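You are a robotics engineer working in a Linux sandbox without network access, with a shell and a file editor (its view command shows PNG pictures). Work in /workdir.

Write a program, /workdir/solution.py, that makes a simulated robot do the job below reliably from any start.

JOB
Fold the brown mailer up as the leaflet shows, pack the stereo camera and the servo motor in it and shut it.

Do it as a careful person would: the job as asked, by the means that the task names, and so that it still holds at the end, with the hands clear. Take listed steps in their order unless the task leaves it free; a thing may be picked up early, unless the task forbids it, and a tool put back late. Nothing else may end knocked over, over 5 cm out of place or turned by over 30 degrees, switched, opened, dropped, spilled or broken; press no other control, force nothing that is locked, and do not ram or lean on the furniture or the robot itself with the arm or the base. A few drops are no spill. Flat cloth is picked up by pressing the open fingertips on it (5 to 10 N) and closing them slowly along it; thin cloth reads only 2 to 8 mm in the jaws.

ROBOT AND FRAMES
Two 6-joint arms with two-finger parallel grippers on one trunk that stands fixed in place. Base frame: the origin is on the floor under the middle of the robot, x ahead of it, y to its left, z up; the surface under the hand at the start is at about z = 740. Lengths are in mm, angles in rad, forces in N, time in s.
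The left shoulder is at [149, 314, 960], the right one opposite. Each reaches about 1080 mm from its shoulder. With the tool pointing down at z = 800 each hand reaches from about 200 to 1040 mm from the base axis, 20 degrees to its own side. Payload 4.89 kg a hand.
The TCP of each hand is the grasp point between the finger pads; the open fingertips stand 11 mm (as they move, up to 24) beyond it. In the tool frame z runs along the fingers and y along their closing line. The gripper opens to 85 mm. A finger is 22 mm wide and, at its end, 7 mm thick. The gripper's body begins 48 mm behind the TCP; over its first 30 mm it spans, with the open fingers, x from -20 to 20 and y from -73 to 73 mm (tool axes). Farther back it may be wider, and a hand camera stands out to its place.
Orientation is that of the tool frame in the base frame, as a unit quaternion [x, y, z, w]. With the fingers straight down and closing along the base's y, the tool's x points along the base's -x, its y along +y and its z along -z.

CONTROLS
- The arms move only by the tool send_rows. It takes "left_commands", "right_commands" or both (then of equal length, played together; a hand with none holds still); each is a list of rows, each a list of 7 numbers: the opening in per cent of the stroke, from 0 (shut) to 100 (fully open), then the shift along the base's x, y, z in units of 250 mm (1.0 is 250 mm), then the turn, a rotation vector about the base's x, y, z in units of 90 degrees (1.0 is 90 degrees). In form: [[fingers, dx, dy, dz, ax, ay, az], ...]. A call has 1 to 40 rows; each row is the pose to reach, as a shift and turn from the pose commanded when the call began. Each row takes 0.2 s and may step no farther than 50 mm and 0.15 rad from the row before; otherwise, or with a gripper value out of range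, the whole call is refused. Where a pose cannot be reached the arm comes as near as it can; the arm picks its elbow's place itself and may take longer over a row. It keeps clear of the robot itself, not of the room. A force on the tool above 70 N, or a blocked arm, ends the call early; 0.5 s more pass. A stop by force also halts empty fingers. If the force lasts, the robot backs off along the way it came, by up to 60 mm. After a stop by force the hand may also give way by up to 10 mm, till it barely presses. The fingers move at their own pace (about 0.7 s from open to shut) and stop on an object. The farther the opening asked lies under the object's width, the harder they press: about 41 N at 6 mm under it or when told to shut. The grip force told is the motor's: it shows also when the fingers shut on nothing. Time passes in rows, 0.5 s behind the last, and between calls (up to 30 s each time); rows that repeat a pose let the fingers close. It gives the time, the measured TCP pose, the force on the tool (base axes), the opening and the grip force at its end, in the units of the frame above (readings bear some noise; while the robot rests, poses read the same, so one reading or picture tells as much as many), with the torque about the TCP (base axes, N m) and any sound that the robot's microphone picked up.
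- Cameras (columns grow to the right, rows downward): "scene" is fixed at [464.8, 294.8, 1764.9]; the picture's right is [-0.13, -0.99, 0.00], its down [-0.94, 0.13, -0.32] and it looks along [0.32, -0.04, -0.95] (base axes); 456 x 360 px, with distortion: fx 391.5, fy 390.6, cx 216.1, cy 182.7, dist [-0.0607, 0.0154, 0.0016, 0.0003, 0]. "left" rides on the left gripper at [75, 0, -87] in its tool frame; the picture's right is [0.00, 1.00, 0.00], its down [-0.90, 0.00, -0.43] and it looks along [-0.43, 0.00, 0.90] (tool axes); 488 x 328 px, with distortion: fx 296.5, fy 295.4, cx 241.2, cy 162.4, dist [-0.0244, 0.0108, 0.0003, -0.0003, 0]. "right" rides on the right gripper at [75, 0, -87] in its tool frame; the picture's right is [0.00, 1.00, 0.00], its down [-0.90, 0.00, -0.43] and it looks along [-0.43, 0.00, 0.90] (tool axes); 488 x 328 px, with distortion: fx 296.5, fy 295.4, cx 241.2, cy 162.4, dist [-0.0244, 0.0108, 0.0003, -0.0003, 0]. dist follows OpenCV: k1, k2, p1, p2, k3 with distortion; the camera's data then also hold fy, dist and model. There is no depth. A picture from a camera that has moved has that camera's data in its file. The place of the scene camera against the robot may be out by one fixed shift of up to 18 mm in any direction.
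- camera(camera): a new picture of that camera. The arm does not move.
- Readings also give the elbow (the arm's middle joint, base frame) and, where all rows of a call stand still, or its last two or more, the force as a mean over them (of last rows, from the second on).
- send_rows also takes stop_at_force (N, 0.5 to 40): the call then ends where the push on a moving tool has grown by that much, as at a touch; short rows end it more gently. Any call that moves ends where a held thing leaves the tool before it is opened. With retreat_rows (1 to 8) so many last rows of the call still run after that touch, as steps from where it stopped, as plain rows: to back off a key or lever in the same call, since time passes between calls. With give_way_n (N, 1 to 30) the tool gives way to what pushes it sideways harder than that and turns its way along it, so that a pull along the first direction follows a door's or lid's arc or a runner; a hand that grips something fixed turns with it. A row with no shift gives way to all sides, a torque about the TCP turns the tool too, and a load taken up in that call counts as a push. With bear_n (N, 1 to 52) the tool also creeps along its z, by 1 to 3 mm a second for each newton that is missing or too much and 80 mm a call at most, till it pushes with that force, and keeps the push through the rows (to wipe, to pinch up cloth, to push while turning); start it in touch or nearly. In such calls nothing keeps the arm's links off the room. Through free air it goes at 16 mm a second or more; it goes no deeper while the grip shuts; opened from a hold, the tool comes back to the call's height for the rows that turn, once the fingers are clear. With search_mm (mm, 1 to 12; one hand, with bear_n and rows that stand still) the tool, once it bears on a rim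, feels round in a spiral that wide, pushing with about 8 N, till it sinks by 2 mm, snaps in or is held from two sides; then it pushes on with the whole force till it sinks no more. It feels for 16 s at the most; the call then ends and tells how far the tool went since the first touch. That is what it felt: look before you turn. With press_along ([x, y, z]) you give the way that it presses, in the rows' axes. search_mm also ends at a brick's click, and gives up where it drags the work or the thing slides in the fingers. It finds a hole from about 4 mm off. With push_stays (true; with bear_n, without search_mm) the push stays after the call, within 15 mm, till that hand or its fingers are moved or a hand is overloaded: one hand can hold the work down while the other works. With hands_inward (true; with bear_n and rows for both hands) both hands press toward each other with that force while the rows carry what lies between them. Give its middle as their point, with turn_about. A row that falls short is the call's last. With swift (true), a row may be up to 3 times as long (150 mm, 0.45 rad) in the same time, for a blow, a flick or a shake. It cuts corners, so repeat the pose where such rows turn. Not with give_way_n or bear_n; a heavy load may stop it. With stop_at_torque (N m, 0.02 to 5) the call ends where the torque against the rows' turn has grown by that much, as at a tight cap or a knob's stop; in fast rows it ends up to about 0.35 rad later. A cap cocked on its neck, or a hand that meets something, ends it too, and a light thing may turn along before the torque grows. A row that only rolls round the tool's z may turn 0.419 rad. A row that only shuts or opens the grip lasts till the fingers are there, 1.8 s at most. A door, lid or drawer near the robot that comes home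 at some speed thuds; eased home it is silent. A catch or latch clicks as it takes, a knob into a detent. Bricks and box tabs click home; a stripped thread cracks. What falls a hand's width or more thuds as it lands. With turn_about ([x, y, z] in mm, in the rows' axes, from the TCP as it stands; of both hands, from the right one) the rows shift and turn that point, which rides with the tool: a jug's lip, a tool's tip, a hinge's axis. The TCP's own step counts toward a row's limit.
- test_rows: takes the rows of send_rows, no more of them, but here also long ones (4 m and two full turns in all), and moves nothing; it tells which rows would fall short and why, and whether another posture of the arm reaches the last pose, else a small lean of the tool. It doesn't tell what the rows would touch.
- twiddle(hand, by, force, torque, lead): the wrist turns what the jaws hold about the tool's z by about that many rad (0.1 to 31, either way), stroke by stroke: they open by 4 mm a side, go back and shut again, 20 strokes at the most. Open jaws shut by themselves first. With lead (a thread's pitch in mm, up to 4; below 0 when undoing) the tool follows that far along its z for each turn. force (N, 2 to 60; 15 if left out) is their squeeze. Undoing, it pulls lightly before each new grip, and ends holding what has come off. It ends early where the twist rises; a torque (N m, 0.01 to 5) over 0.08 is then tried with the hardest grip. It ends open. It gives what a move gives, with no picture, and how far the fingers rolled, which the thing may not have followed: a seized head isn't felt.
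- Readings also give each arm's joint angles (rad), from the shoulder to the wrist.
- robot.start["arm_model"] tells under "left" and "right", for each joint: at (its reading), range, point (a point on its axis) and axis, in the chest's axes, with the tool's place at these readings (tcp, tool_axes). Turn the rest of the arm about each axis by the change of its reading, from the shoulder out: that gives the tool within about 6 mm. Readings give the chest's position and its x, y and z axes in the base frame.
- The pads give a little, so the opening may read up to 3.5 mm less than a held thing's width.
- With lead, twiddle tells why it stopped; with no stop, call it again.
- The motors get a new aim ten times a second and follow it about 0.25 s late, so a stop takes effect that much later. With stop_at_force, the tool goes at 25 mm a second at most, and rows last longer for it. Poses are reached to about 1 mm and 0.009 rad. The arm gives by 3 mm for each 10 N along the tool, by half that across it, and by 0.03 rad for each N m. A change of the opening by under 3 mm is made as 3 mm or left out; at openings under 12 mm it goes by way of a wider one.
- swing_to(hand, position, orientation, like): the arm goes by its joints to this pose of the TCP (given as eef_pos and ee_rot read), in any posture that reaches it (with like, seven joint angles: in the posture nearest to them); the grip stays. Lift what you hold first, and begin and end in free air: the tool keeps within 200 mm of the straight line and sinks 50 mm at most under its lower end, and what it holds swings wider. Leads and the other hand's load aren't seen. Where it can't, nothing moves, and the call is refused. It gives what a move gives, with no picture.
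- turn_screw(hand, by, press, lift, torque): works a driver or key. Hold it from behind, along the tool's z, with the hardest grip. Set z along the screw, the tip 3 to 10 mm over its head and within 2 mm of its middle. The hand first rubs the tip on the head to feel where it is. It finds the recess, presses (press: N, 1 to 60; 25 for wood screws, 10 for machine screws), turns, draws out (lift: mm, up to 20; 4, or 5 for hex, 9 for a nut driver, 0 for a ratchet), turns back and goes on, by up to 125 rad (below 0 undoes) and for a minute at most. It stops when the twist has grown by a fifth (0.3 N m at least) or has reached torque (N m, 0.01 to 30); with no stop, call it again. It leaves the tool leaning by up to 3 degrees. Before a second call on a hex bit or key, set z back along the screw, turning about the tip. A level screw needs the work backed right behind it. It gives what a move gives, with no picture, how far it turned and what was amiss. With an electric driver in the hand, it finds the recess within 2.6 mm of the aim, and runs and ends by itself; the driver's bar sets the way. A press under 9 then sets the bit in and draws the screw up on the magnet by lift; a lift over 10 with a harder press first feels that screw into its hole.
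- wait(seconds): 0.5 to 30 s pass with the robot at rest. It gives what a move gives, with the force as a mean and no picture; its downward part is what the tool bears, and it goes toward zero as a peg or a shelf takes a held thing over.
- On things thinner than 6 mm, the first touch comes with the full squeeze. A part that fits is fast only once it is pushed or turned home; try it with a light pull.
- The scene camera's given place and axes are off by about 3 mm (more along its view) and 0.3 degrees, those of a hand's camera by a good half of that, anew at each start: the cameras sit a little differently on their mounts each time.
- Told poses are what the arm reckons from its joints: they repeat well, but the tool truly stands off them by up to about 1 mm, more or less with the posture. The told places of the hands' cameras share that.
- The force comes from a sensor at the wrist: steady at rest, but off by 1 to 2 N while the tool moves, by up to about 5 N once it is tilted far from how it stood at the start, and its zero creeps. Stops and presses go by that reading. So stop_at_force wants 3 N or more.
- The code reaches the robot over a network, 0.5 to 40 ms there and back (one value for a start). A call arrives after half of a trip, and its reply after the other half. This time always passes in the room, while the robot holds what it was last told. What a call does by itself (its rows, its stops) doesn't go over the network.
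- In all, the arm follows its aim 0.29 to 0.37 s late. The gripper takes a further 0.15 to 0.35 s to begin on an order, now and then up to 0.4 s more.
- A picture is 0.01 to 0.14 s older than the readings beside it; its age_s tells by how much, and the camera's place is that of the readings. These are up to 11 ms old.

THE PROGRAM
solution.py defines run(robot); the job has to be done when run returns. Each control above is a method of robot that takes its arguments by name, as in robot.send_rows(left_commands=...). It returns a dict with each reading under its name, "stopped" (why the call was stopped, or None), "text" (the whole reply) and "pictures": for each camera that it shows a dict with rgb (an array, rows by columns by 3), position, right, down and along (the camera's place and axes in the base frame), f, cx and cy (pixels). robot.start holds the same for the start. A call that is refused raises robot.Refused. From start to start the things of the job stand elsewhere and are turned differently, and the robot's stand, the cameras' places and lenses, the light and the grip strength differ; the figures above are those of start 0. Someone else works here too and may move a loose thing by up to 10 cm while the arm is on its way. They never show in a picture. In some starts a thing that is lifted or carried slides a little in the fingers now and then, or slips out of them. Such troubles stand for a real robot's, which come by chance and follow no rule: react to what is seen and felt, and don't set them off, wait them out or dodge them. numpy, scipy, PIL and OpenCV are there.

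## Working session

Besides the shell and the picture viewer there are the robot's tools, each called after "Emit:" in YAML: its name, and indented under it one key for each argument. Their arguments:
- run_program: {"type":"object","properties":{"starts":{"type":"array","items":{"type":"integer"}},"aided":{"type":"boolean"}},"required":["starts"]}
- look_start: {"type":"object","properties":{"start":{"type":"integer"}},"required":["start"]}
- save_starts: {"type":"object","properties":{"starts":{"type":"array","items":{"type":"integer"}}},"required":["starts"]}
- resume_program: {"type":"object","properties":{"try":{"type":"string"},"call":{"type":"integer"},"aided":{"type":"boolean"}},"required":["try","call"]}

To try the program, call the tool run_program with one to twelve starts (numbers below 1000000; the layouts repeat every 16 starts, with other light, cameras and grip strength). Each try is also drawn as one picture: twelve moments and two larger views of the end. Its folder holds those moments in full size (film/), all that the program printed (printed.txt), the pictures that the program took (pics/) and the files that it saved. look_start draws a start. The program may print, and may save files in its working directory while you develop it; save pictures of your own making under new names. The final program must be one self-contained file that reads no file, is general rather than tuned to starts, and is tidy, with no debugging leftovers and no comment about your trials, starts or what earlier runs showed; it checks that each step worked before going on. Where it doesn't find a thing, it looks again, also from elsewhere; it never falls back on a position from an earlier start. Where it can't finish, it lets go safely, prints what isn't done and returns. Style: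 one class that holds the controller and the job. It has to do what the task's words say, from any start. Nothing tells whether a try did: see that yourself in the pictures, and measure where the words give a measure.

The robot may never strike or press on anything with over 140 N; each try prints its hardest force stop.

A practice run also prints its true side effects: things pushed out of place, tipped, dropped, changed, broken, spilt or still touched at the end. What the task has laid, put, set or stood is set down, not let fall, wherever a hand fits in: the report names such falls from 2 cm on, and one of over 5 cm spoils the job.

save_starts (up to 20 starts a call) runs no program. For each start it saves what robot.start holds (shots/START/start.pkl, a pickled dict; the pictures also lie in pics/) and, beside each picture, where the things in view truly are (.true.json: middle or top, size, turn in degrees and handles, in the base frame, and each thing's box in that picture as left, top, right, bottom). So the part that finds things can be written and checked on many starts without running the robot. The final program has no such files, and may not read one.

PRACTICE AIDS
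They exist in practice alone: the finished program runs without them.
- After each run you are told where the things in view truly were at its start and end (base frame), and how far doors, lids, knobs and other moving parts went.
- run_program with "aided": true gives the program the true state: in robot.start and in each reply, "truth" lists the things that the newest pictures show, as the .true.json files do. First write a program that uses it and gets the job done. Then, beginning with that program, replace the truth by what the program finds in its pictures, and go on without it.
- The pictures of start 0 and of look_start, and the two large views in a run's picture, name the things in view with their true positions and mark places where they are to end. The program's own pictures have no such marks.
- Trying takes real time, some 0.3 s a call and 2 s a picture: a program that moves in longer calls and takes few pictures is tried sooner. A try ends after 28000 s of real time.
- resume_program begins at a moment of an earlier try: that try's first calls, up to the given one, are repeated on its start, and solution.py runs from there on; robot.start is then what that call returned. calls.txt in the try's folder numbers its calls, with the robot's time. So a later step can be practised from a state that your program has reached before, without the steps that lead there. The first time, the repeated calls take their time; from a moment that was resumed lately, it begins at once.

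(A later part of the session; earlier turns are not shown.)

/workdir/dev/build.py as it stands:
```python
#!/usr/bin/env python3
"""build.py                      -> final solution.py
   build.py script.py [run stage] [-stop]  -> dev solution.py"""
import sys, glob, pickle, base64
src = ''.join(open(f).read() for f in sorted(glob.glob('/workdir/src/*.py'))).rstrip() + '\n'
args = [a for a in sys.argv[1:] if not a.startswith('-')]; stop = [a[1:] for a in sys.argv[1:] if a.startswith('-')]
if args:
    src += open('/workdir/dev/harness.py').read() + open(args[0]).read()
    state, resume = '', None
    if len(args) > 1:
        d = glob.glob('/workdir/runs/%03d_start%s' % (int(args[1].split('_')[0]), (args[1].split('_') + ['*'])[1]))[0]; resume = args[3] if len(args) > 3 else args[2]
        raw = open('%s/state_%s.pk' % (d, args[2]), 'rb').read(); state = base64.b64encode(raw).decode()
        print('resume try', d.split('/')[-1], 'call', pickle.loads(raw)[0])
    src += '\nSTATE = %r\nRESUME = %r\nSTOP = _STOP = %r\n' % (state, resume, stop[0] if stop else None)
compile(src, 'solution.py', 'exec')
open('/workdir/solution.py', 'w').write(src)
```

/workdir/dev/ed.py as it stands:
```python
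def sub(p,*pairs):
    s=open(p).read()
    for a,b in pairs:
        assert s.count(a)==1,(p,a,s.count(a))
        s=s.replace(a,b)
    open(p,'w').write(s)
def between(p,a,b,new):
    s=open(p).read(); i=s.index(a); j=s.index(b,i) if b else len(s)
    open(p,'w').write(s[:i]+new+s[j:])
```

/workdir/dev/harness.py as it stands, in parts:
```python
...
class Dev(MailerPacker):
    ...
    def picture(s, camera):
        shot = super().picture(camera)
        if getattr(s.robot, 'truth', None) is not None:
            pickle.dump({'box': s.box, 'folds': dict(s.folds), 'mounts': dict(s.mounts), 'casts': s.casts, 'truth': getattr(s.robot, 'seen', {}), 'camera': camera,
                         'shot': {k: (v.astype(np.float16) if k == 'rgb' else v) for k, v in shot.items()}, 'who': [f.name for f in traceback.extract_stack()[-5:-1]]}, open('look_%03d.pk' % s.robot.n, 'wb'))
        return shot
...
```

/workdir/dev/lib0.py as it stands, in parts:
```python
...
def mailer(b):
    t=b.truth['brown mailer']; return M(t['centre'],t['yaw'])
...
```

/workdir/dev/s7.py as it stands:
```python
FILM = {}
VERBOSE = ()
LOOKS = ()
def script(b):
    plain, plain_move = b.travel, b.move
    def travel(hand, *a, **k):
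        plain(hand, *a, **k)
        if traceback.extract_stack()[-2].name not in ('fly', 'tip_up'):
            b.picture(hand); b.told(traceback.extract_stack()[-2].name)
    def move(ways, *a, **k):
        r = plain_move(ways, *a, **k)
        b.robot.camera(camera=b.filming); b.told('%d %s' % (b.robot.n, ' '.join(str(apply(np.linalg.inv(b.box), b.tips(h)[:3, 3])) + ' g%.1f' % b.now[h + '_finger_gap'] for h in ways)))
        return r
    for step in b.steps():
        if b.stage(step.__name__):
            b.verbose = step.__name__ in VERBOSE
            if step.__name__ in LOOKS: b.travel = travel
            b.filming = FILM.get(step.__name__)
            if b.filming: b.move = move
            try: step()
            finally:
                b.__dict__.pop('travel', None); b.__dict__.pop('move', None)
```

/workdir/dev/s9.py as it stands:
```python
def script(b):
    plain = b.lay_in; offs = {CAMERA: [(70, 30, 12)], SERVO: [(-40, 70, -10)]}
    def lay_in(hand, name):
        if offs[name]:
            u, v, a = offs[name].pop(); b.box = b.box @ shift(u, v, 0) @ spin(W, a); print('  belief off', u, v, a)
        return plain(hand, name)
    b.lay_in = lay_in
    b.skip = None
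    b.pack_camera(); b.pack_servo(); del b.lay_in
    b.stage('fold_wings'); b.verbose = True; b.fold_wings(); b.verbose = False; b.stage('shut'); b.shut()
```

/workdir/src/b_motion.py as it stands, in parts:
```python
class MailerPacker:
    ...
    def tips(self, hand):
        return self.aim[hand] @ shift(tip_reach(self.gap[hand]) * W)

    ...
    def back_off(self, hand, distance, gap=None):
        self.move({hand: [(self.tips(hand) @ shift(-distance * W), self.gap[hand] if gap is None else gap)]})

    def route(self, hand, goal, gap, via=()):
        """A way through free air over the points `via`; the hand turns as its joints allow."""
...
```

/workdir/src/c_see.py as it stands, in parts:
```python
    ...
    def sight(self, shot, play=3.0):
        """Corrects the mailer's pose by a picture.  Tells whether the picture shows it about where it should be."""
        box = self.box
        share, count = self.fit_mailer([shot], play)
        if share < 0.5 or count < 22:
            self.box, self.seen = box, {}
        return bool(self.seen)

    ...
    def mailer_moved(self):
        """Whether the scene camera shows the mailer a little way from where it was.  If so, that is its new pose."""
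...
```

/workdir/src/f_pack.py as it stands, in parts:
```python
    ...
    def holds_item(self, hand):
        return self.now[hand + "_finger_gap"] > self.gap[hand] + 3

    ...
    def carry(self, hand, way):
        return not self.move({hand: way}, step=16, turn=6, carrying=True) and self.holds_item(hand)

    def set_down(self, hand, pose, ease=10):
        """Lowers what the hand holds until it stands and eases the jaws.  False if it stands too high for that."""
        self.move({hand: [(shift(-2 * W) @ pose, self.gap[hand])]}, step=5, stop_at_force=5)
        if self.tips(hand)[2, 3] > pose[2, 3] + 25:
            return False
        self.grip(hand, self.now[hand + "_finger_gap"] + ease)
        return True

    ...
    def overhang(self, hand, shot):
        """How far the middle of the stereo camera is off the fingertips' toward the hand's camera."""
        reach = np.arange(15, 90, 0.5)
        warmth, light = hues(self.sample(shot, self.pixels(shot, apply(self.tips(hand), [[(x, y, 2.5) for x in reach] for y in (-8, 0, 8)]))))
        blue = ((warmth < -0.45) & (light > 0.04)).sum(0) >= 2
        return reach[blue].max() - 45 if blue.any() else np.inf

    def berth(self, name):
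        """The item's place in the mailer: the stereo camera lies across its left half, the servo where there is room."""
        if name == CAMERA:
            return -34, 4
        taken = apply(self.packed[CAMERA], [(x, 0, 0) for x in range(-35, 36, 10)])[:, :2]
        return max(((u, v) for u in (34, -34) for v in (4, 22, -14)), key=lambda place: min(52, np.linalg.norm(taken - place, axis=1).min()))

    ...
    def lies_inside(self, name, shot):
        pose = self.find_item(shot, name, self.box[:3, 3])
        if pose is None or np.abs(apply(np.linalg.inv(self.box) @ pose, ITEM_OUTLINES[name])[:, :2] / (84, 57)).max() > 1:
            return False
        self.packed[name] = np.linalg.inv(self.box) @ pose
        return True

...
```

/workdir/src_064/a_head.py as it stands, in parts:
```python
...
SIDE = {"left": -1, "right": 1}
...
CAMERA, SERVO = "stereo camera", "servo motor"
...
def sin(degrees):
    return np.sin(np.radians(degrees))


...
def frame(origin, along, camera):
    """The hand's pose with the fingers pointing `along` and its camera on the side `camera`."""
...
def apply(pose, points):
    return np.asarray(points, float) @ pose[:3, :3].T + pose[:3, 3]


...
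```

Emit:
resume_program:
  try: "069_start38"
  call: 224
  aided: true

```text
start 38: the program ran to its end; ended at 931 s after 182 calls; force stops 0; side effects: odd stapler arm is still touched; parts mailer right side is still touched; parts mailer right roll is still touched; picture: runs/073_start38/film.png
truly, at the start (base frame, mm): brown mailer middle [767.0, 108.0, 741.0], turned 80.0 degrees; stereo camera middle [1045.0, 99.0, 750.0], turned 126.0 degrees; brown mailer inside top [763.0, 109.0, 743.0], turned 80.0 degrees; servo motor middle [586.0, -41.0, 749.0], turned 45.0 degrees; mailer leaflet middle [757.0, -225.0, 873.0], turned -169.0 degrees; brown mailer right lid wing middle [620.0, 233.0, 741.0], turned to 0.0 degrees (shut 90.0, open 0.0); brown mailer left lid wing middle [587.0, 39.0, 741.0], turned to 0.0 degrees (shut 90.0, open 0.0); brown mailer left back ear middle [668.0, 15.0, 741.0], turned to 0.0 degrees (shut 90.0, open 0.0); brown mailer left inner wall middle [737.0, -73.0, 741.0], turned to 0.0 degrees (shut 90.0, open 0.0); brown mailer right back ear middle [705.0, 229.0, 741.0], turned to 0.0 degrees (shut 90.0, open 0.0); brown mailer left wall top middle [742.0, -41.0, 741.0], turned to 0.0 degrees (shut 90.0, open 0.0); brown mailer tuck flap middle [527.0, 149.0, 741.0], turned to -0.0 degrees (shut 90.0, open 0.0); brown mailer lid middle [604.0, 136.0, 741.0], turned to -0.0 degrees (shut 90.0, open 0.0); brown mailer left outer wall middle [748.0, -8.0, 741.0], turned to -0.0 degrees (shut 90.0, open 0.0); stapler arm middle [309.0, -340.0, 781.0], turned to -0.0 degrees (shut 0.0, open 9.0); brown mailer right inner wall middle [798.0, 288.0, 741.0], turned to -0.0 degrees (shut 90.0, open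 0.0)
truly, at the end (base frame, mm): brown mailer middle [426.0, -263.0, 741.0], turned -110.0 degrees; stereo camera middle [442.0, -230.0, 753.0], turned 159.0 degrees; brown mailer inside top [430.0, -265.0, 743.0], turned -110.0 degrees; servo motor middle [416.0, -295.0, 752.0], turned 158.0 degrees; brown mailer right wall top middle [398.0, -343.0, 800.0], turned to 90.7 degrees (shut 90.0, open 0.0); brown mailer right outer wall middle [396.0, -346.0, 771.0], turned to 90.4 degrees (shut 90.0, open 0.0); brown mailer right front ear middle [369.0, -333.0, 769.0], turned to 90.0 degrees (shut 90.0, open 0.0); brown mailer right inner wall middle [399.0, -339.0, 771.0], turned to 88.6 degrees (shut 90.0, open 0.0); brown mailer right lid wing middle [436.0, -347.0, 855.0], turned to 93.7 degrees (shut 90.0, open 0.0); stapler arm middle [310.0, -340.0, 779.0], turned to 1.6 degrees (shut 0.0, open 9.0); brown mailer tuck flap middle [470.0, -279.0, 925.0], turned to 43.7 degrees (shut 90.0, open 0.0); stapler middle [311.0, -340.0, 756.0], turned 160.0 degrees; brown mailer front wall middle [376.0, -245.0, 771.0], turned to 90.3 degrees (shut 90.0, open 0.0); brown mailer lid middle [482.0, -283.0, 853.0], turned to -3.5 degrees (shut 90.0, open 0.0); brown mailer back wall middle [478.0, -282.0, 771.0], turned to 89.1 degrees (shut 90.0, open 0.0); brown mailer left lid wing middle [487.0, -206.0, 855.0], turned to 96.3 degrees (shut 90.0, open 0.0)
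truly, parts that move: brown mailer right lid wing turns from 90 (shut) to 0 (open) degrees: 0 at the start, 0 to 167.6 on the way, 93.7 at the end; brown mailer left lid wing turns from 90 (shut) to 0 (open) degrees: 0 at the start, 0 to 169.2 on the way, 96.3 at the end; brown mailer left back ear turns from 90 (shut) to 0 (open) degrees: 0 at the start, 0 to 90 on the way, 90 at the end; brown mailer left inner wall turns from 90 (shut) to 0 (open) degrees: 0 at the start, 0 to 87.6 on the way, 87.6 at the end; brown mailer right back ear turns from 90 (shut) to 0 (open) degrees: 0 at the start, 0 to 90 on the way, 90 at the end; brown mailer left wall top turns from 90 (shut) to 0 (open) degrees: 0 at the start, 0 to 92.1 on the way, 91.7 at the end; brown mailer tuck flap turns from 90 (shut) to 0 (open) degrees: -0 at the start, -0 to 84.4 on the way, 43.7 at the end; brown mailer lid turns from 90 (shut) to 0 (open) degrees: -0 at the start, -16.1 to 8.4 on the way, -3.5 at the end
```

```bash
cd /workdir; grep -v "^   m" runs/073_start38/log.txt | cut -c1-200; grep -A70 "== fold_wings" runs/073_start38/log.txt | cut -c1-120 | head -60
```

```text
  fit227 find_mailer l 0.84/209 moved [ 0.2 -1.9  0.1] err [-0.3 -0.7  0.2]  |lw85
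  item227 stere l None [1045.0, 99.0, 750.0]
  item229 stere l [-0.8  1.2  0.3] [1045.0, 99.0, 750.0]
   [231] stopped in row 13 (left hand): the force on the tool changed by as much as was asked; the commanded pose now lies on the row's line, as far along as the tool got
  item235 stere l [-0.7  2.   0.1] [1039.0, 40.0, 750.0]
  item237 stere l [-0.6  1.6  0.1] [1039.0, 40.0, 750.0]
  item248 stere l [ 0.3 -0.1 -0. ] [827.0, 143.0, 750.0]
  belief off 70 30 12
  spot254 0.56 moved [-14.  -33.4   2.8] err [4.1 0.1 3. ]
  fit254 mailer_moved s 0.56/239 moved [-3.7 -0.3 -3.4] err [ 0.4 -0.3 -0.4]  |lw93
  fit257 lay_in l 0.18/21 moved [-0.   3.8  0.1] err [-70.4   0.9   0.7]  |lw89
  spot260 0.92 moved [ 76.2 -19.5 -11.6] err [1. 1. 2.]
  fit260 mailer_moved s 0.82/304 moved [-1.7 -1.4 -1.7] err [-0.6 -0.4  0.3]  |lw74
   [262] stopped in row 17 (left hand): the force on the tool changed by as much as was asked; the commanded pose now lies on the row's line, as far along as the tool got
   wait 267
  fit269 find_mailer l 0.84/207 moved [ 0.7  0.6 -0. ] err [0.1 0.2 0.3]  |lw74
  item269 stere l None [389.0, 27.0, 750.0]
  item271 stere l [1.2 0.8 0.6] [389.0, 27.0, 750.0]
  spot277 0.68 moved [ 0.7  5.9 -1.3] err [ 0.8  6.  -1. ]
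  fit279 lay_in l 0.00/0 moved [-0.  0.  0.] err [-31.6 -23.9  10.3]  |lw84
  spot282 0.85 moved [ 40.3  22.1 -10.3] err [4.2 4.  1. ]
  fit282 mailer_moved s 0.73/242 moved [-4.5 -3.7 -0.9] err [-0.2  0.3  0.1]  |lw83
   [284] stopped in row 17 (left hand): the force on the tool changed by as much as was asked; the commanded pose now lies on the row's line, as far along as the tool got
  fit289 find_mailer l 0.85/213 moved [-0.4 -0.8  0.2] err [-0.6 -0.6  0.3]  |lw83
  item289 stere l [ -0.9 -14.8  13. ] [440.0, -7.0, 750.0]
  item291 stere l [ 0.9 -0.2 -0.2] [440.0, -7.0, 750.0]
  spot297 0.56 moved [-0.1  3.5  0.7] err [-0.7  2.9  1. ]
  fit299 lay_in l 0.16/20 moved [ 0.   4.8 -0.3] err [-70.8   0.1   1. ]  |lw89
  spot302 0.59 moved [87.3  2.6 -2.3] err [10.6  2.8  0. ]
  fit302 mailer_moved s 0.55/184 moved [-10.6  -2.5  -0.3] err [-0.   0.4 -0.3]  |lw80
   [304] stopped in row 17 (left hand): the force on the tool changed by as much as was asked; the commanded pose now lies on the row's line, as far along as the tool got
  fit309 find_mailer l 0.76/185 moved [-0.5 -0.1  0.3] err [-0.5  0.2  0.1]  |lw80
  item309 stere l [ -0.7 -14.1  15. ] [430.0, -83.0, 750.0]
  item311 stere l [ 0.1  0.9 -0.3] [430.0, -83.0, 750.0]
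  spot317 0.41 moved [ 0.2  4.9 -0.1] err [-0.3  5.1  0. ]
  fit319 lay_in l 0.63/68 moved [10.9  5.  -2.3] err [-3.9  0.3 -0.3]  |lw85
   [321] stopped in row 15 (left hand): the force on the tool changed by as much as was asked; the commanded pose now lies on the row's line, as far along as the tool got
  fit325 find_mailer l 0.72/174 moved [ 2.6 -1.3 -0.1] err [-1.3 -1.   0.6]  |lw78
  item325 stere l [ 1.5  0.2 -0.4] [430.0, -224.0, 753.0]
  fit328 find_mailer r 0.73/184 moved [-1.2  1.5 -0.3] err [-2.5  0.5  0.3]  |lw78
  item328 servo r None [252.0, -22.0, 749.0]
  item330 servo r [ 0.4 -0.  -0. ] [252.0, -22.0, 749.0]
  item332 servo r [ 0.9 -0.  -0. ] [252.0, -22.0, 749.0]
  belief off -40 70 -10
  spot338 0.53 moved [ 57.5 -55.7   9.7] err [ 3.8 -1.9  1. ]
  fit338 mailer_moved s 0.67/210 moved [-4.3  2.  -0.7] err [-0.5  0.1  0.3]  |lw78
  fit341 lay_in r 0.56/62 moved [-0.3  1.1 -0.3] err [-0.8  1.2  0. ]  |lw78
   [343] stopped in row 15 (right hand): the force on the tool changed by as much as was asked; the commanded pose now lies on the row's line, as far along as the tool got
  fit347 find_mailer r 0.74/187 moved [-1.  -2.  -0.1] err [-1.8 -0.8 -0.1]  |lw78
  item347 servo r [ 0.9  1.5 -0.8] [413.0, -294.0, 752.0]
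== fold_wings call 347 t 788
  fit350 press_side l 0.86/91 moved [2.1 0.3 0.3] err [ 0.3 -0.5  0.2]  |lw78
  fit365 fold_wing r 0.58/95 moved [-0.1  2.  -0.3] err [-0.4  0.3 -0.1]  |lw78 rw93
  fit367 press_side r 0.48/46 moved [ 0.1  0.5 -0.1] err [-0.4  0.8 -0.2]  |lw78
  fit397 fold_wing l 0.71/120 moved [-1.3  2.1 -0.7] err [-1.1  0.5  0.3]  |lw96
== shut call 397 t 910
FAILED RuntimeError("the left hand can't reach its place") call 404 shut:1374/shut_lid:1300/travel:300/route:287
  T fail b89 f90 lw96 l-3 rfe90 ri88 ro90 rt90 rw93 t43 | d [ 1.1 -0.5] -0 z741 tilt0  L[ 0. -1.  1.] g20.0/0 R[ 1.  2. 25.] g0.0/13
== fold_wings call 347 t 788
   m348 [234.6  25.3 348.5] R[-0. -0.  1.] g85.2/0
   m349 [-94.7 -20.   98.6] L[-0.  1.  0.] g0.0/13
  fit350 press_side l 0.86/91 moved [2.1 0.3 0.3] err [ 0.3 -0.5  0.2]  |lw78
   m351 [-94.7 -20.   62.6] L[0. 1. 0.] g0.0/12
   m352 [-94.7 -20.   53.6] L[-1. -2.  9.] g0.0/14
   m353 [-94.7 -20.   53.6] L[-2. -7. 28.] g0.0/13
   m354 [121.2  54.  181.1] R[-0.  0.  1.] g34.4/0 L[-2. -7. 28.] g0.0/14
   m355 [107.  54. 128.] R[0. 0. 1.] g34.4/0 L[-2. -6. 28.] g0.0/13
   m356 [107.  54. 128.] R[1. 1. 3.] g2.8/18 L[-1. -5. 27.] g0.0/13
   m357 [ 65.8  26.2 128. ] R[ 1. -2.  5.] g2.8/18 L[-1. -4. 27.] g0.0/13
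   m358 [ 92.9  28.6 128. ] R[ 2. -0.  4.] g3.2/18 L[-3. -4. 25.] g0.0/13
   m359 [ 92.9  28.6 128. ] R[-0. -0.  1.] g20.0/0 L[-3. -4. 27.] g0.0/13
   m360 [100.4  16.5 181.1] R[0. 0. 1.] g20.0/0 L[-3. -3. 27.] g0.0/13
   m361 [135.   42.5 123. ] R[-0.  1.  2.] g40.0/0 L[-4. -4. 28.] g0.0/13
   m362 [ 50.  40. 123.] R[1. 1. 2.] g34.0/0 L[-2. -2. 26.] g0.0/13
   m363 [ 48.   50.5 123. ] R[1. 1. 2.] g10.4/1 L[-2. -2. 27.] g0.0/13
   m364 [135.   42.5 123. ] R[-1.  1.  1.] g38.4/0 L[-2. -2. 27.] g0.0/13
  fit365 fold_wing r 0.58/95 moved [-0.1  2.  -0.3] err [-0.4  0.3 -0.1]  |lw78 rw93
   m366 [ 94.7 -20.   98.6] R[0. 0. 1.] g0.0/18 L[-2. -1. 26.] g0.0/13
  fit367 press_side r 0.48/46 moved [ 0.1  0.5 -0.1] err [-0.4  0.8 -0.2]  |lw78
   m368 [ 94.7 -20.   62.6] R[-0.  0.  2.] g0.0/18 L[-2. -2. 28.] g0.0/13
   m369 [ 94.7 -20.   53.6] R[ 0. -1. 10.] g0.0/14 L[-1. -1. 27.] g0.0/13
   m370 [ 94.7 -20.   53.6] R[ 0. -5. 28.] g0.0/13 L[-1.  1. 26.] g0.0/13
   m371 [-118.2  -22.8  109.9] L[-0.  1. -0.] g0.0/13 R[ 0. -5. 28.] g0.0/13
   m372 [-112.4   27.5  181.1] L[-0.  0.  1.] g34.0/0 R[ 1. -6. 29.] g0.0/13
   m373 [-101.   36.  128.] L[-2. -7. 21.] g36.0/5 R[ 1. -2. 30.] g0.0/13
   m374 [-101.   36.  128.] L[-0.  0.  0.] g0.0/18 R[ 1. -3. 27.] g0.0/13
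   m375 [-65.8  26.2 128. ] L[-1. -1.  0.] g0.0/18 R[ 1. -3. 27.] g0.0/14
   m376 [-92.9  28.6 128. ] L[1. 0. 1.] g0.0/19 R[ 1. -3. 27.] g0.0/14
   m377 [-92.9  28.6 128. ] L[-0.  0.  0.] g19.6/0 R[ 1. -2. 27.] g0.0/13
   m378 [-100.4   16.5  181.1] L[ 0.  0. -0.] g20.0/0 R[ 1. -2. 26.] g0.0/13
   m379 [-115.3   31.9  181.1] L[-0.  1.  0.] g34.0/0 R[ 0. -2. 28.] g0.0/14
   m380 [-103.   39.  128.] L[-0.  0.  0.] g34.0/0 R[ 0. -2. 27.] g0.0/13
   m381 [-103.   39.  128.] L[-0.  1.  0.] g0.0/19 R[ 1. -2. 27.] g0.0/13
   m382 [-65.8  26.2 128. ] L[-0. -1.  0.] g0.0/19 R[ 1. -2. 27.] g0.0/14
   m383 [-92.9  28.6 128. ] L[1. 0. 0.] g0.0/18 R[ 1. -1. 26.] g0.0/13
   m384 [-92.9  28.6 128. ] L[0. 0. 0.] g19.6/0 R[ 1. -1. 27.] g0.0/13
   m385 [-100.4   16.5  181.1] L[ 1.  0. -0.] g20.0/0 R[-1. -0. 29.] g0.0/13
   m386 [-102.4   17.8  181.1] L[-0. -0.  0.] g34.0/0 R[ 1. -1. 27.] g0.0/14
   m387 [-94.2  29.4 128. ] L[ 1. -8. 19.] g38.0/6 R[-1.  1. 29.] g0.0/14
   m388 [-94.2  29.4 128. ] L[-1.  1.  1.] g3.2/18 R[ 1.  1. 29.] g0.0/13
   m389 [-65.8  26.2 128. ] L[ 4. -2.  0.] g3.2/18 R[ 0.  0. 29.] g0.0/13
   m390 [-92.9  28.6 128. ] L[-1.  0.  0.] g3.2/18 R[ 1.  1. 29.] g0.0/13
   m391 [-92.9  28.6 128. ] L[0. 0. 0.] g20.0/0 R[ 1.  1. 30.] g0.0/13
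   m392 [-100.4   16.5  181.1] L[ 0. -0.  0.] g20.0/0 R[ 1.  1. 28.] g0.0/13
   m393 [-135.    42.5  123. ] L[-1.  0.  1.] g40.0/0 R[ 1.  0. 29.] g0.0/13
   m394 [-50.  40. 123.] L[-2.  0.  0.] g34.0/0 R[ 0.  1. 29.] g0.0/14
   m395 [-48.   50.5 123. ] L[-2.  1.  0.] g9.6/2 R[ 1.  1. 29.] g0.0/13
   m396 [-135.    42.5  123. ] L[-1.  0. -0.] g41.2/0 R[ 1.  0. 30.] g0.0/13
  fit397 fold_wing l 0.71/120 moved [-1.3  2.1 -0.7] err [-1.1  0.5  0.3]  |lw96
== shut call 397 t 910
FAILED RuntimeError("the left hand can't reach its place") call 404 shut:1374/shut_lid:1300/travel:300/route:287
  T fail b89 f90 lw96 l-3 rfe90 ri88 ro90 rt90 rw93 t43 | d [ 1.1 -0.5] -0 z741 tilt0  L[ 0. -1.  1.] g20.0/0 R[ 1.  2. 
```

View /workdir/runs/073_start38/film.png

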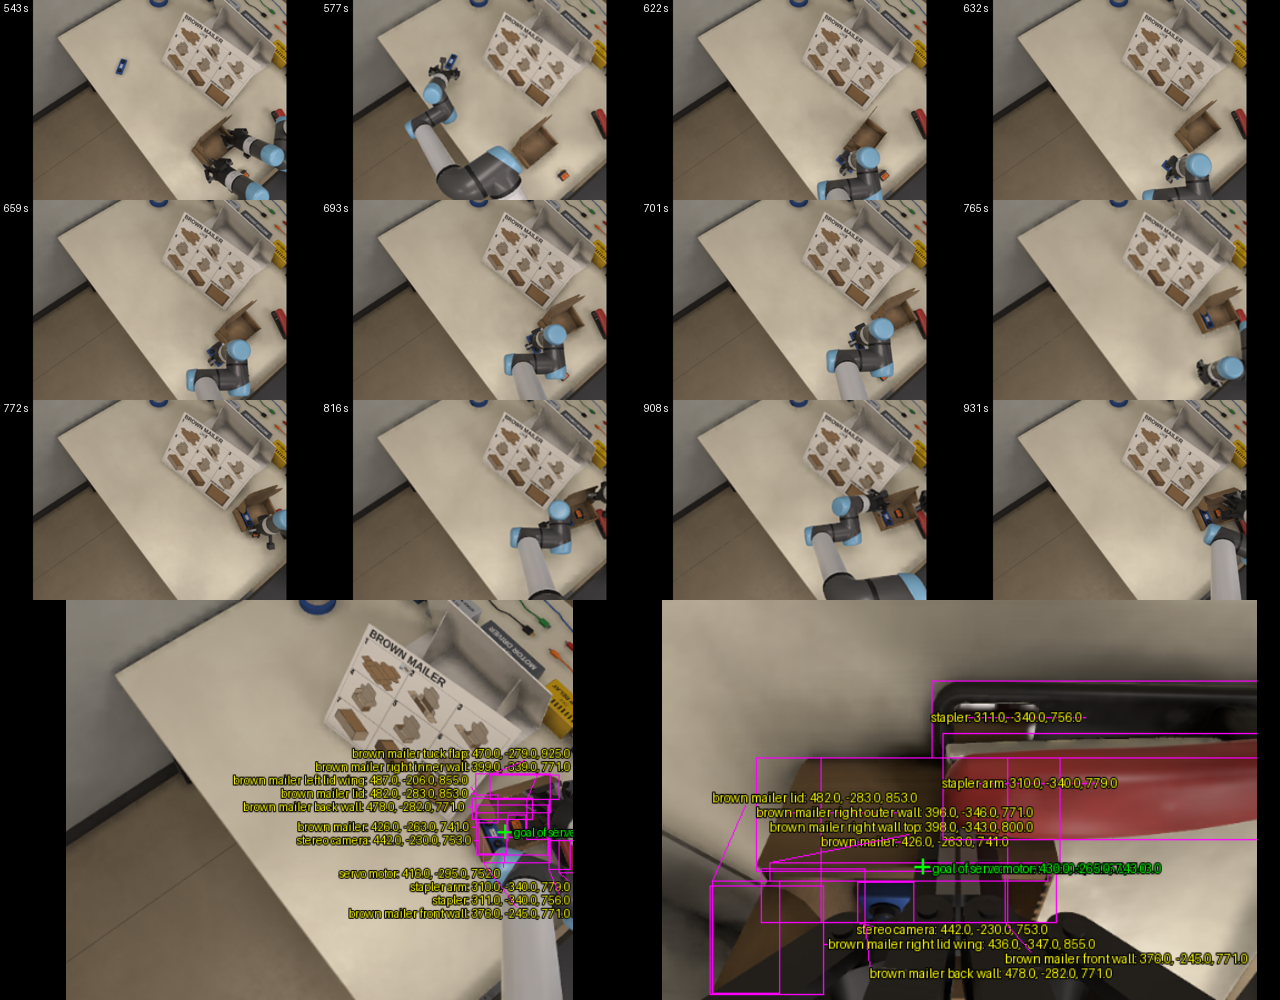

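```bash
cd /workdir; python3 - <<'E'
exec(open('/workdir/dev/ed.py').read())
between('src/f_pack.py','    def lay_in(','    def lies_inside(','''    def lay_in(self, hand, name):
        """Carries an item round the lid, over the wall in front of the lid's wing and down into the mailer.
        The hand leans inward there, which lets the item lie farther out than the fingers' backs would allow."""
        s, (u, v) = SIDE[hand], self.berth(name)

        def over(u, v, w, lean=0):
            return self.box @ frame((u, v, w), (np.sign(u) * sin(lean), sin(6), -1), -V), self.gap[hand]

        def to_entry(w, via=()):
            return (self.carry(hand, self.route(hand, *over(*entry, w), via))
                    and (not self.mailer_moved() or self.carry(hand, [over(*entry, w)])))

        here = apply(np.linalg.inv(self.box), self.tips(hand)[:3, 3])
        behind = [apply(self.box, (s * 215, corner, 14)) for corner in (170, 0) if corner < here[1]]
        entry = (s * 160, -20) if behind or here[1] > -110 and s * here[0] > 110 else (s * 30, -135)
        crossing = [(entry[0], min(entry[1], -52), 84), (0.8 * u, -52, 84, 10), (0.8 * u, 3, 76, 10)]
        if not (to_entry(16, behind) and self.carry(hand, [over(*place) for place in crossing])):
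            return False
        shot = self.picture(hand)
        slid = self.overhang(hand, shot) if name == CAMERA else 0
        if (abs(slid) < 16 and self.sight(shot, 4) and self.carry(hand, [over(u, v + slid, 76, 10)])
                and self.set_down(hand, over(u, v + slid, 5, 10)[0], 7)):
            self.back_off(hand, 85)
            return True
        if self.holds_item(hand) and self.carry(hand, [over(*place) for place in crossing[::-1]]) and to_entry(80):
            self.set_down(hand, over(*entry, 3)[0])
        return False

''')
E
python3 dev/build.py dev/s9.py 069_38 pack_camera
```

```text
resume try 069_start38 call 224
```

Emit:
resume_program:
  try: "069_start38"
  call: 224
  aided: true

```text
start 38: the program ran to its end; ended at 866 s after 133 calls; force stops 0; side effects: none; picture: runs/074_start38/film.png
truly, at the start (base frame, mm): brown mailer middle [767.0, 108.0, 741.0], turned 80.0 degrees; stereo camera middle [1045.0, 99.0, 750.0], turned 126.0 degrees; brown mailer inside top [763.0, 109.0, 743.0], turned 80.0 degrees; servo motor middle [586.0, -41.0, 749.0], turned 45.0 degrees; mailer leaflet middle [757.0, -225.0, 873.0], turned -169.0 degrees; brown mailer right lid wing middle [620.0, 233.0, 741.0], turned to 0.0 degrees (shut 90.0, open 0.0); brown mailer left lid wing middle [587.0, 39.0, 741.0], turned to 0.0 degrees (shut 90.0, open 0.0); brown mailer left back ear middle [668.0, 15.0, 741.0], turned to 0.0 degrees (shut 90.0, open 0.0); brown mailer left inner wall middle [737.0, -73.0, 741.0], turned to 0.0 degrees (shut 90.0, open 0.0); brown mailer right back ear middle [705.0, 229.0, 741.0], turned to 0.0 degrees (shut 90.0, open 0.0); brown mailer left wall top middle [742.0, -41.0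, 741.0], turned to 0.0 degrees (shut 90.0, open 0.0); brown mailer tuck flap middle [527.0, 149.0, 741.0], turned to -0.0 degrees (shut 90.0, open 0.0); brown mailer lid middle [604.0, 136.0, 741.0], turned to -0.0 degrees (shut 90.0, open 0.0); brown mailer left outer wall middle [748.0, -8.0, 741.0], turned to -0.0 degrees (shut 90.0, open 0.0); stapler arm middle [309.0, -340.0, 781.0], turned to -0.0 degrees (shut 0.0, open 9.0); brown mailer right inner wall middle [798.0, 288.0, 741.0], turned to -0.0 degrees (shut 90.0, open 0.0)
truly, at the end (base frame, mm): brown mailer lid middle [433.0, -52.0, 798.0], turned to 91.3 degrees (shut 90.0, open 0.0); brown mailer left wall top middle [418.0, 31.0, 800.0], turned to 91.5 degrees (shut 90.0, open 0.0); brown mailer back wall middle [485.0, -44.0, 771.0], turned to 91.1 degrees (shut 90.0, open 0.0); brown mailer right wall top middle [446.0, -137.0, 800.0], turned to 90.7 degrees (shut 90.0, open 0.0); brown mailer left lid wing middle [420.0, 21.0, 777.0], turned to 95.6 degrees (shut 90.0, open 0.0); brown mailer left inner wall middle [418.0, 28.0, 771.0], turned to 87.8 degrees (shut 90.0, open 0.0); brown mailer left outer wall middle [417.0, 35.0, 771.0], turned to 89.5 degrees (shut 90.0, open 0.0); brown mailer tuck flap middle [382.0, -61.0, 770.0], turned to 88.3 degrees (shut 90.0, open 0.0); brown mailer front wall middle [379.0, -62.0, 771.0], turned to 89.3 degrees (shut 90.0, open 0.0); brown mailer right inner wall middle [446.0, -133.0, 771.0], turned to 88.6 degrees (shut 90.0, open 0.0); brown mailer right outer wall middle [447.0, -140.0, 771.0], turned to 89.5 degrees (shut 90.0, open 0.0); mailer leaflet middle [760.0, -230.0, 873.0], turned -168.0 degrees; stapler arm middle [309.0, -340.0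, 781.0], turned to -0.0 degrees (shut 0.0, open 9.0); stapler middle [310.0, -340.0, 756.0], turned 160.0 degrees
truly, parts that move: brown mailer right lid wing turns from 90 (shut) to 0 (open) degrees: 0 at the start, 0 to 167.2 on the way, 93.6 at the end; brown mailer left lid wing turns from 90 (shut) to 0 (open) degrees: 0 at the start, 0 to 167 on the way, 95.6 at the end; brown mailer left back ear turns from 90 (shut) to 0 (open) degrees: 0 at the start, 0 to 90 on the way, 90 at the end; brown mailer left inner wall turns from 90 (shut) to 0 (open) degrees: 0 at the start, 0 to 87.8 on the way, 87.8 at the end; brown mailer right back ear turns from 90 (shut) to 0 (open) degrees: 0 at the start, 0 to 90 on the way, 89.5 at the end; brown mailer left wall top turns from 90 (shut) to 0 (open) degrees: 0 at the start, 0 to 92.1 on the way, 91.5 at the end; brown mailer tuck flap turns from 90 (shut) to 0 (open) degrees: -0 at the start, -0 to 123.8 on the way, 88.3 at the end; brown mailer lid turns from 90 (shut) to 0 (open) degrees: -0 at the start, -17.1 to 91.3 on the way, 91.3 at the end
```

```bash
cd /workdir; grep -v "^   m" runs/074_start38/log.txt | cut -c1-170
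```

```text
  fit227 find_mailer l 0.84/209 moved [ 0.2 -1.9  0.1] err [-0.3 -0.7  0.2]  |lw85
  item227 stere l None [1045.0, 99.0, 750.0]
  item229 stere l [-0.8  1.2  0.3] [1045.0, 99.0, 750.0]
   [231] stopped in row 13 (left hand): the force on the tool changed by as much as was asked; the commanded pose now lies on the row's line, as far along as the tool got
  item235 stere l [-1.3  2.9  0.1] [1039.0, 40.0, 750.0]
  item237 stere l [-0.9  0.7  0.3] [1039.0, 40.0, 750.0]
   wait 248
  item250 stere l [ 0.2  0.4 -0.1] [826.0, 143.0, 750.0]
  belief off 70 30 12
  spot256 0.53 moved [-12.9 -28.5  -0.2] err [6.2 1.  3. ]
  fit256 mailer_moved s 0.63/270 moved [-5.5  2.1 -2. ] err [0.7 2.9 1. ]  |lw94
  fit259 lay_in l 0.80/93 moved [-1.1 -0.9 -0.7] err [-0.4  1.9  0.4]  |lw85
   [261] stopped in row 15 (left hand): the force on the tool changed by as much as was asked; the commanded pose now lies on the row's line, as far along as the tool got
  fit265 find_mailer l 0.82/197 moved [ 0.4 -1.5 -0.5] err [-0.   0.4 -0.1]  |lw80
  item265 stere l [  1.5   1.  179.8] [421.0, -20.0, 753.0]
  fit268 find_mailer r 0.84/213 moved [-1.7  0.9 -0.1] err [-1.8  1.3 -0.3]  |lw80
  item268 servo r None [252.0, -22.0, 749.0]
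  item270 servo r [ 1.4 -0.  -0. ] [252.0, -22.0, 749.0]
  item272 servo r [-0.1 -0.  -0. ] [252.0, -22.0, 749.0]
  belief off -40 70 -10
  spot278 0.58 moved [ 54.5 -61.   13.3] err [-1.1 -6.9  3. ]
  fit278 mailer_moved s 0.74/320 moved [-0.4  9.6 -1.7] err [-2.   2.6  1.3] lw34/80 |lw80
  fit281 lay_in r 0.77/92 moved [ 1.3 -1.5 -1.9] err [-0.7  1.1 -0.6]  |lw80
   [283] stopped in row 15 (right hand): the force on the tool changed by as much as was asked; the commanded pose now lies on the row's line, as far along as the tool go
  fit287 find_mailer r 0.84/213 moved [ 0.7 -1.7  0.3] err [-0.  -0.6 -0.3]  |lw80
  item287 servo r [ 1.4  0.3 -1.8] [436.0, -89.0, 752.0]
== fold_wings call 287 t 681
  fit290 press_side l 0.87/90 moved [-0.3  0.5  0.3] err [-0.3 -0.1 -0. ]  |lw80
  fit305 fold_wing r 0.80/136 moved [ 0.7  2.2 -0.3] err [ 0.3  1.1 -0.3]  |lw80 rw93
  fit307 press_side r 0.92/95 moved [ 0.2 -0.5 -0.3] err [ 0.4  0.6 -0.6]  |lw80
  fit337 fold_wing l 0.81/137 moved [-2.3  2.5 -0.1] err [-1.2  0.9  0.3] rw98/93 |lw95
== shut call 337 t 810
  fit357 shut l 0.88/204 moved [-0.8 -3.7  1.6] err [-0.6  0.1 -0.1] l86/91 |
== end call 357 t 866
```

```bash
cd /workdir
cp -r src src_075; python3 dev/build.py dev/s7.py; cat dev/sum.py
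```

```text
"""sum.py runNo [regex]: the notable lines of a batch's logs"""
import sys,glob,re
for d in sorted(glob.glob('/workdir/runs/%s_start*'%sys.argv[1])):
    out=[]
    for l in open(d+'/log.txt'):
        l=re.sub(' +',' ',l.rstrip()).replace('; the commanded pose is now the measured one','').replace('the held thing left the tool','LEFT').replace(' hand)',')').replace('stopped in ','').replace(' hand out of reach, approached as far as the arm can',' SHORT')
        if l.startswith('=='): stage=l.split()[1]; last=l; continue
        if 'changed by as much' in l or 'heard: click, click' in l: continue
        m=re.match(r' fit\d+ \S+ \w ([\d.]+)/(\d+) moved \[(.*?)\] ?(err \[(.*?)\])?',l)
        if m:
            mv=[abs(float(x)) for x in m[3].split()]; er=[abs(float(x)) for x in (m[5] or '0 0 0').split()]
            if ' s ' in l[:24] or float(m[1])>0.56 and int(m[2])>30 and (max(mv[:2])<4.5 or stage in('survey','bring_blank')) and max(er[:2])<2.6 and er[2]<1.3: continue
        if re.match(r' item\d+',l):
            m=re.search(r'\[(.*?)\]',l)
            if stage=='survey' or m and 'None' not in l and max(abs(float(x)) for x in m[1].split()[:2])<3 or 'None' in l and 'pack' in stage: continue
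        out.append('   %s%s'%(stage[:9],l[:int(sys.argv[2]) if len(sys.argv)>2 else 150]))
    print(d.split('/')[-1],last); print('\n'.join(out[:6]+['   ...']+out[-14:] if len(out)>21 else out))
```

Emit:
run_program:
  starts: [54,70,51,52,42,44,45,47,48,55,56,62]
  aided: true

```text
start 54: the program ran to its end; ended at 839 s after 335 calls; force stops 0; side effects: none; picture: runs/075_start54/film.png
truly, at the start (base frame, mm): brown mailer middle [767.0, 108.0, 741.0], turned 80.0 degrees; stereo camera middle [1045.0, 99.0, 750.0], turned 126.0 degrees; brown mailer inside top [763.0, 109.0, 743.0], turned 80.0 degrees; servo motor middle [586.0, -41.0, 749.0], turned 45.0 degrees; mailer leaflet middle [757.0, -225.0, 873.0], turned -169.0 degrees; brown mailer right back ear middle [705.0, 229.0, 741.0], turned to 0.0 degrees (shut 90.0, open 0.0); brown mailer right inner wall middle [798.0, 288.0, 741.0], turned to -0.0 degrees (shut 90.0, open 0.0); brown mailer right lid wing middle [620.0, 233.0, 741.0], turned to 0.0 degrees (shut 90.0, open 0.0); brown mailer right wall top middle [793.0, 257.0, 741.0], turned to -0.0 degrees (shut 90.0, open 0.0); brown mailer right outer wall middle [787.0, 224.0, 741.0], turned to -0.0 degrees (shut 90.0, open 0.0); brown mailer left inner wall middle [737.0, -73.0, 741.0], turned to 0.0 degrees (shut 90.0, open 0.0); brown mailer lid middle [604.0, 136.0, 741.0], turned to -0.0 degrees (shut 90.0, open 0.0); brown mailer back wall middle [685.0, 122.0, 741.0], turned to -0.0 degrees (shut 90.0, open 0.0); brown mailer right front ear middle [867.0, 201.0, 741.0], turned to -0.0 degrees (shut 90.0, open 0.0); brown mailer left wall top middle [742.0, -41.0, 741.0], turned to 0.0 degrees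 (shut 90.0, open 0.0); brown mailer tuck flap middle [527.0, 149.0, 741.0], turned to -0.0 degrees (shut 90.0, open 0.0)
truly, at the end (base frame, mm): brown mailer lid middle [411.0, 22.0, 798.0], turned to 91.4 degrees (shut 90.0, open 0.0); brown mailer left wall top middle [405.0, 107.0, 800.0], turned to 91.6 degrees (shut 90.0, open 0.0); brown mailer back wall middle [464.0, 25.0, 771.0], turned to 91.1 degrees (shut 90.0, open 0.0); brown mailer right wall top middle [416.0, -63.0, 800.0], turned to 91.0 degrees (shut 90.0, open 0.0); brown mailer left lid wing middle [407.0, 96.0, 777.0], turned to 95.9 degrees (shut 90.0, open 0.0); brown mailer left inner wall middle [405.0, 103.0, 771.0], turned to 87.7 degrees (shut 90.0, open 0.0); brown mailer right lid wing middle [416.0, -54.0, 777.0], turned to 93.9 degrees (shut 90.0, open 0.0); brown mailer left outer wall middle [405.0, 110.0, 771.0], turned to 89.5 degrees (shut 90.0, open 0.0); brown mailer tuck flap middle [359.0, 19.0, 770.0], turned to 88.2 degrees (shut 90.0, open 0.0); brown mailer front wall middle [356.0, 18.0, 771.0], turned to 89.3 degrees (shut 90.0, open 0.0); brown mailer right inner wall middle [415.0, -59.0, 771.0], turned to 88.3 degrees (shut 90.0, open 0.0); brown mailer right outer wall middle [416.0, -67.0, 771.0], turned to 89.5 degrees (shut 90.0, open 0.0); stapler arm middle [309.0, -340.0, 781.0], turned to -0.0 degrees (shut 0.0, open 9.0); stapler middle [310.0, -340.0, 756.0], turned 160.0 degrees; mailer leaflet middle [757.0, -225.0, 873.0], turned -169.0 degrees
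truly, parts that move: brown mailer right back ear turns from 90 (shut) to 0 (open) degrees: 0 at the start, 0 to 134.5 on the way, 89.5 at the end; brown mailer right inner wall turns from 90 (shut) to 0 (open) degrees: -0 at the start, -0 to 140.7 on the way, 88.3 at the end; brown mailer right lid wing turns from 90 (shut) to 0 (open) degrees: 0 at the start, -0.1 to 166.9 on the way, 93.9 at the end; brown mailer right wall top turns from 90 (shut) to 0 (open) degrees: -0 at the start, -2.6 to 92.9 on the way, 91 at the end; brown mailer right outer wall turns from 90 (shut) to 0 (open) degrees: -0 at the start, -0.2 to 90.5 on the way, 89.5 at the end; brown mailer left inner wall turns from 90 (shut) to 0 (open) degrees: 0 at the start, 0 to 140.5 on the way, 87.7 at the end; brown mailer lid turns from 90 (shut) to 0 (open) degrees: -0 at the start, -15.7 to 91.4 on the way, 91.4 at the end; brown mailer back wall turns from 90 (shut) to 0 (open) degrees: -0 at the start, -0.2 to 127.8 on the way, 91.1 at the end

start 70: the program ran to its end; ended at 800 s after 325 calls; force stops 0; side effects: none; picture: runs/075_start70/film.png
truly, at the start (base frame, mm): brown mailer middle [767.0, 108.0, 741.0], turned 80.0 degrees; stereo camera middle [1045.0, 99.0, 750.0], turned 126.0 degrees; brown mailer inside top [763.0, 109.0, 743.0], turned 80.0 degrees; servo motor middle [586.0, -41.0, 749.0], turned 45.0 degrees; mailer leaflet middle [757.0, -225.0, 873.0], turned -169.0 degrees; brown mailer right lid wing middle [620.0, 233.0, 741.0], turned to 0.0 degrees (shut 90.0, open 0.0); brown mailer right back ear middle [705.0, 229.0, 741.0], turned to 0.0 degrees (shut 90.0, open 0.0); brown mailer left lid wing middle [587.0, 39.0, 741.0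], turned to 0.0 degrees (shut 90.0, open 0.0); brown mailer left back ear middle [668.0, 15.0, 741.0], turned to 0.0 degrees (shut 90.0, open 0.0); brown mailer right inner wall middle [798.0, 288.0, 741.0], turned to -0.0 degrees (shut 90.0, open 0.0); brown mailer left inner wall middle [737.0, -73.0, 741.0], turned to 0.0 degrees (shut 90.0, open 0.0); brown mailer right wall top middle [793.0, 257.0, 741.0], turned to -0.0 degrees (shut 90.0, open 0.0); brown mailer right outer wall middle [787.0, 224.0, 741.0], turned to -0.0 degrees (shut 90.0, open 0.0); brown mailer left wall top middle [742.0, -41.0, 741.0], turned to 0.0 degrees (shut 90.0, open 0.0); brown mailer lid middle [604.0, 136.0, 741.0], turned to -0.0 degrees (shut 90.0, open 0.0); brown mailer left outer wall middle [748.0, -8.0, 741.0], turned to -0.0 degrees (shut 90.0, open 0.0)
truly, at the end (base frame, mm): brown mailer lid middle [418.0, 32.0, 798.0], turned to 91.5 degrees (shut 90.0, open 0.0); brown mailer left wall top middle [412.0, 117.0, 800.0], turned to 91.4 degrees (shut 90.0, open 0.0); brown mailer back wall middle [471.0, 35.0, 771.0], turned to 91.0 degrees (shut 90.0, open 0.0); brown mailer right wall top middle [423.0, -54.0, 800.0], turned to 91.1 degrees (shut 90.0, open 0.0); brown mailer left lid wing middle [413.0, 107.0, 777.0], turned to 93.6 degrees (shut 90.0, open 0.0); brown mailer left inner wall middle [412.0, 113.0, 771.0], turned to 87.9 degrees (shut 90.0, open 0.0); brown mailer right lid wing middle [423.0, -44.0, 777.0], turned to 93.6 degrees (shut 90.0, open 0.0); brown mailer left outer wall middle [412.0, 120.0, 771.0], turned to 89.5 degrees (shut 90.0, open 0.0); brown mailer tuck flap middle [366.0, 28.0, 770.0], turned to 88.1 degrees (shut 90.0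, open 0.0); brown mailer front wall middle [363.0, 28.0, 771.0], turned to 89.3 degrees (shut 90.0, open 0.0); brown mailer right inner wall middle [422.0, -50.0, 771.0], turned to 88.2 degrees (shut 90.0, open 0.0); brown mailer right outer wall middle [423.0, -57.0, 771.0], turned to 89.5 degrees (shut 90.0, open 0.0); stapler arm middle [309.0, -340.0, 781.0], turned to -0.0 degrees (shut 0.0, open 9.0); stapler middle [310.0, -340.0, 756.0], turned 160.0 degrees; mailer leaflet middle [757.0, -225.0, 873.0], turned -169.0 degrees
truly, parts that move: brown mailer right lid wing turns from 90 (shut) to 0 (open) degrees: 0 at the start, -0.5 to 167.2 on the way, 93.6 at the end; brown mailer right back ear turns from 90 (shut) to 0 (open) degrees: 0 at the start, 0 to 135.5 on the way, 89.5 at the end; brown mailer left lid wing turns from 90 (shut) to 0 (open) degrees: 0 at the start, -0.6 to 166.6 on the way, 93.6 at the end; brown mailer left back ear turns from 90 (shut) to 0 (open) degrees: 0 at the start, -1.3 to 137.3 on the way, 89.9 at the end; brown mailer right inner wall turns from 90 (shut) to 0 (open) degrees: -0 at the start, -0 to 140.7 on the way, 88.2 at the end; brown mailer left inner wall turns from 90 (shut) to 0 (open) degrees: 0 at the start, 0 to 140.3 on the way, 87.9 at the end; brown mailer right wall top turns from 90 (shut) to 0 (open) degrees: -0 at the start, -2.7 to 92.7 on the way, 91.1 at the end; brown mailer right outer wall turns from 90 (shut) to 0 (open) degrees: -0 at the start, -0.2 to 90.5 on the way, 89.5 at the end

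start 51: the program ran to its end; ended at 840 s after 355 calls; force stops 0; side effects: none; picture: runs/075_start51/film.png
truly, at the start (base frame, mm): brown mailer middle [830.0, 400.0, 741.0], turned 104.0 degrees; stereo camera middle [1046.0, 585.0, 750.0], turned -145.0 degrees; brown mailer inside top [826.0, 399.0, 743.0], turned 104.0 degrees; servo motor middle [476.0, 133.0, 749.0], turned -83.0 degrees; brown mailer right lid wing middle [644.0, 455.0, 741.0], turned to 0.0 degrees (shut 90.0, open 0.0); brown mailer tuck flap middle [594.0, 340.0, 741.0], turned to -0.0 degrees (shut 90.0, open 0.0); brown mailer right back ear middle [723.0, 485.0, 741.0], turned to 0.0 degrees (shut 90.0, open 0.0); brown mailer lid middle [669.0, 359.0, 741.0], turned to -0.0 degrees (shut 90.0, open 0.0); stapler arm middle [741.0, -234.0, 781.0], turned to -0.0 degrees (shut 0.0, open 9.0); brown mailer left lid wing middle [693.0, 264.0, 741.0], turned to 0.0 degrees (shut 90.0, open 0.0); stapler middle [742.0, -233.0, 756.0], turned -155.0 degrees; brown mailer right inner wall middle [784.0, 578.0, 741.0], turned to 0.0 degrees (shut 90.0, open 0.0); brown mailer back wall middle [749.0, 380.0, 741.0], turned to -0.0 degrees (shut 90.0, open 0.0); brown mailer right wall top middle [792.0, 547.0, 741.0], turned to 0.0 degrees (shut 90.0, open 0.0); brown mailer right outer wall middle [800.0, 515.0, 741.0], turned to -0.0 degrees (shut 90.0, open 0.0); brown mailer left back ear middle [777.0, 275.0, 741.0], turned to 0.0 degrees (shut 90.0, open 0.0)
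truly, at the end (base frame, mm): brown mailer lid middle [478.0, 103.0, 798.0], turned to 91.3 degrees (shut 90.0, open 0.0); brown mailer left wall top middle [475.0, 188.0, 800.0], turned to 91.7 degrees (shut 90.0, open 0.0); brown mailer back wall middle [531.0, 104.0, 771.0], turned to 91.1 degrees (shut 90.0, open 0.0); brown mailer right wall top middle [479.0, 18.0, 801.0], turned to 89.7 degrees (shut 90.0, open 0.0); brown mailer left lid wing middle [476.0, 177.0, 777.0], turned to 96.6 degrees (shut 90.0, open 0.0); brown mailer right lid wing middle [480.0, 28.0, 777.0], turned to 95.2 degrees (shut 90.0, open 0.0); brown mailer left inner wall middle [475.0, 184.0, 771.0], turned to 87.6 degrees (shut 90.0, open 0.0); brown mailer tuck flap middle [426.0, 102.0, 770.0], turned to 88.3 degrees (shut 90.0, open 0.0); brown mailer front wall middle [423.0, 102.0, 771.0], turned to 89.4 degrees (shut 90.0, open 0.0); brown mailer left outer wall middle [475.0, 191.0, 771.0], turned to 89.5 degrees (shut 90.0, open 0.0); brown mailer right inner wall middle [479.0, 21.0, 772.0], turned to 89.6 degrees (shut 90.0, open 0.0); brown mailer right outer wall middle [479.0, 14.0, 771.0], turned to 89.5 degrees (shut 90.0, open 0.0); stapler arm middle [741.0, -234.0, 781.0], turned to -0.0 degrees (shut 0.0, open 9.0); stapler middle [742.0, -233.0, 756.0], turned -155.0 degrees
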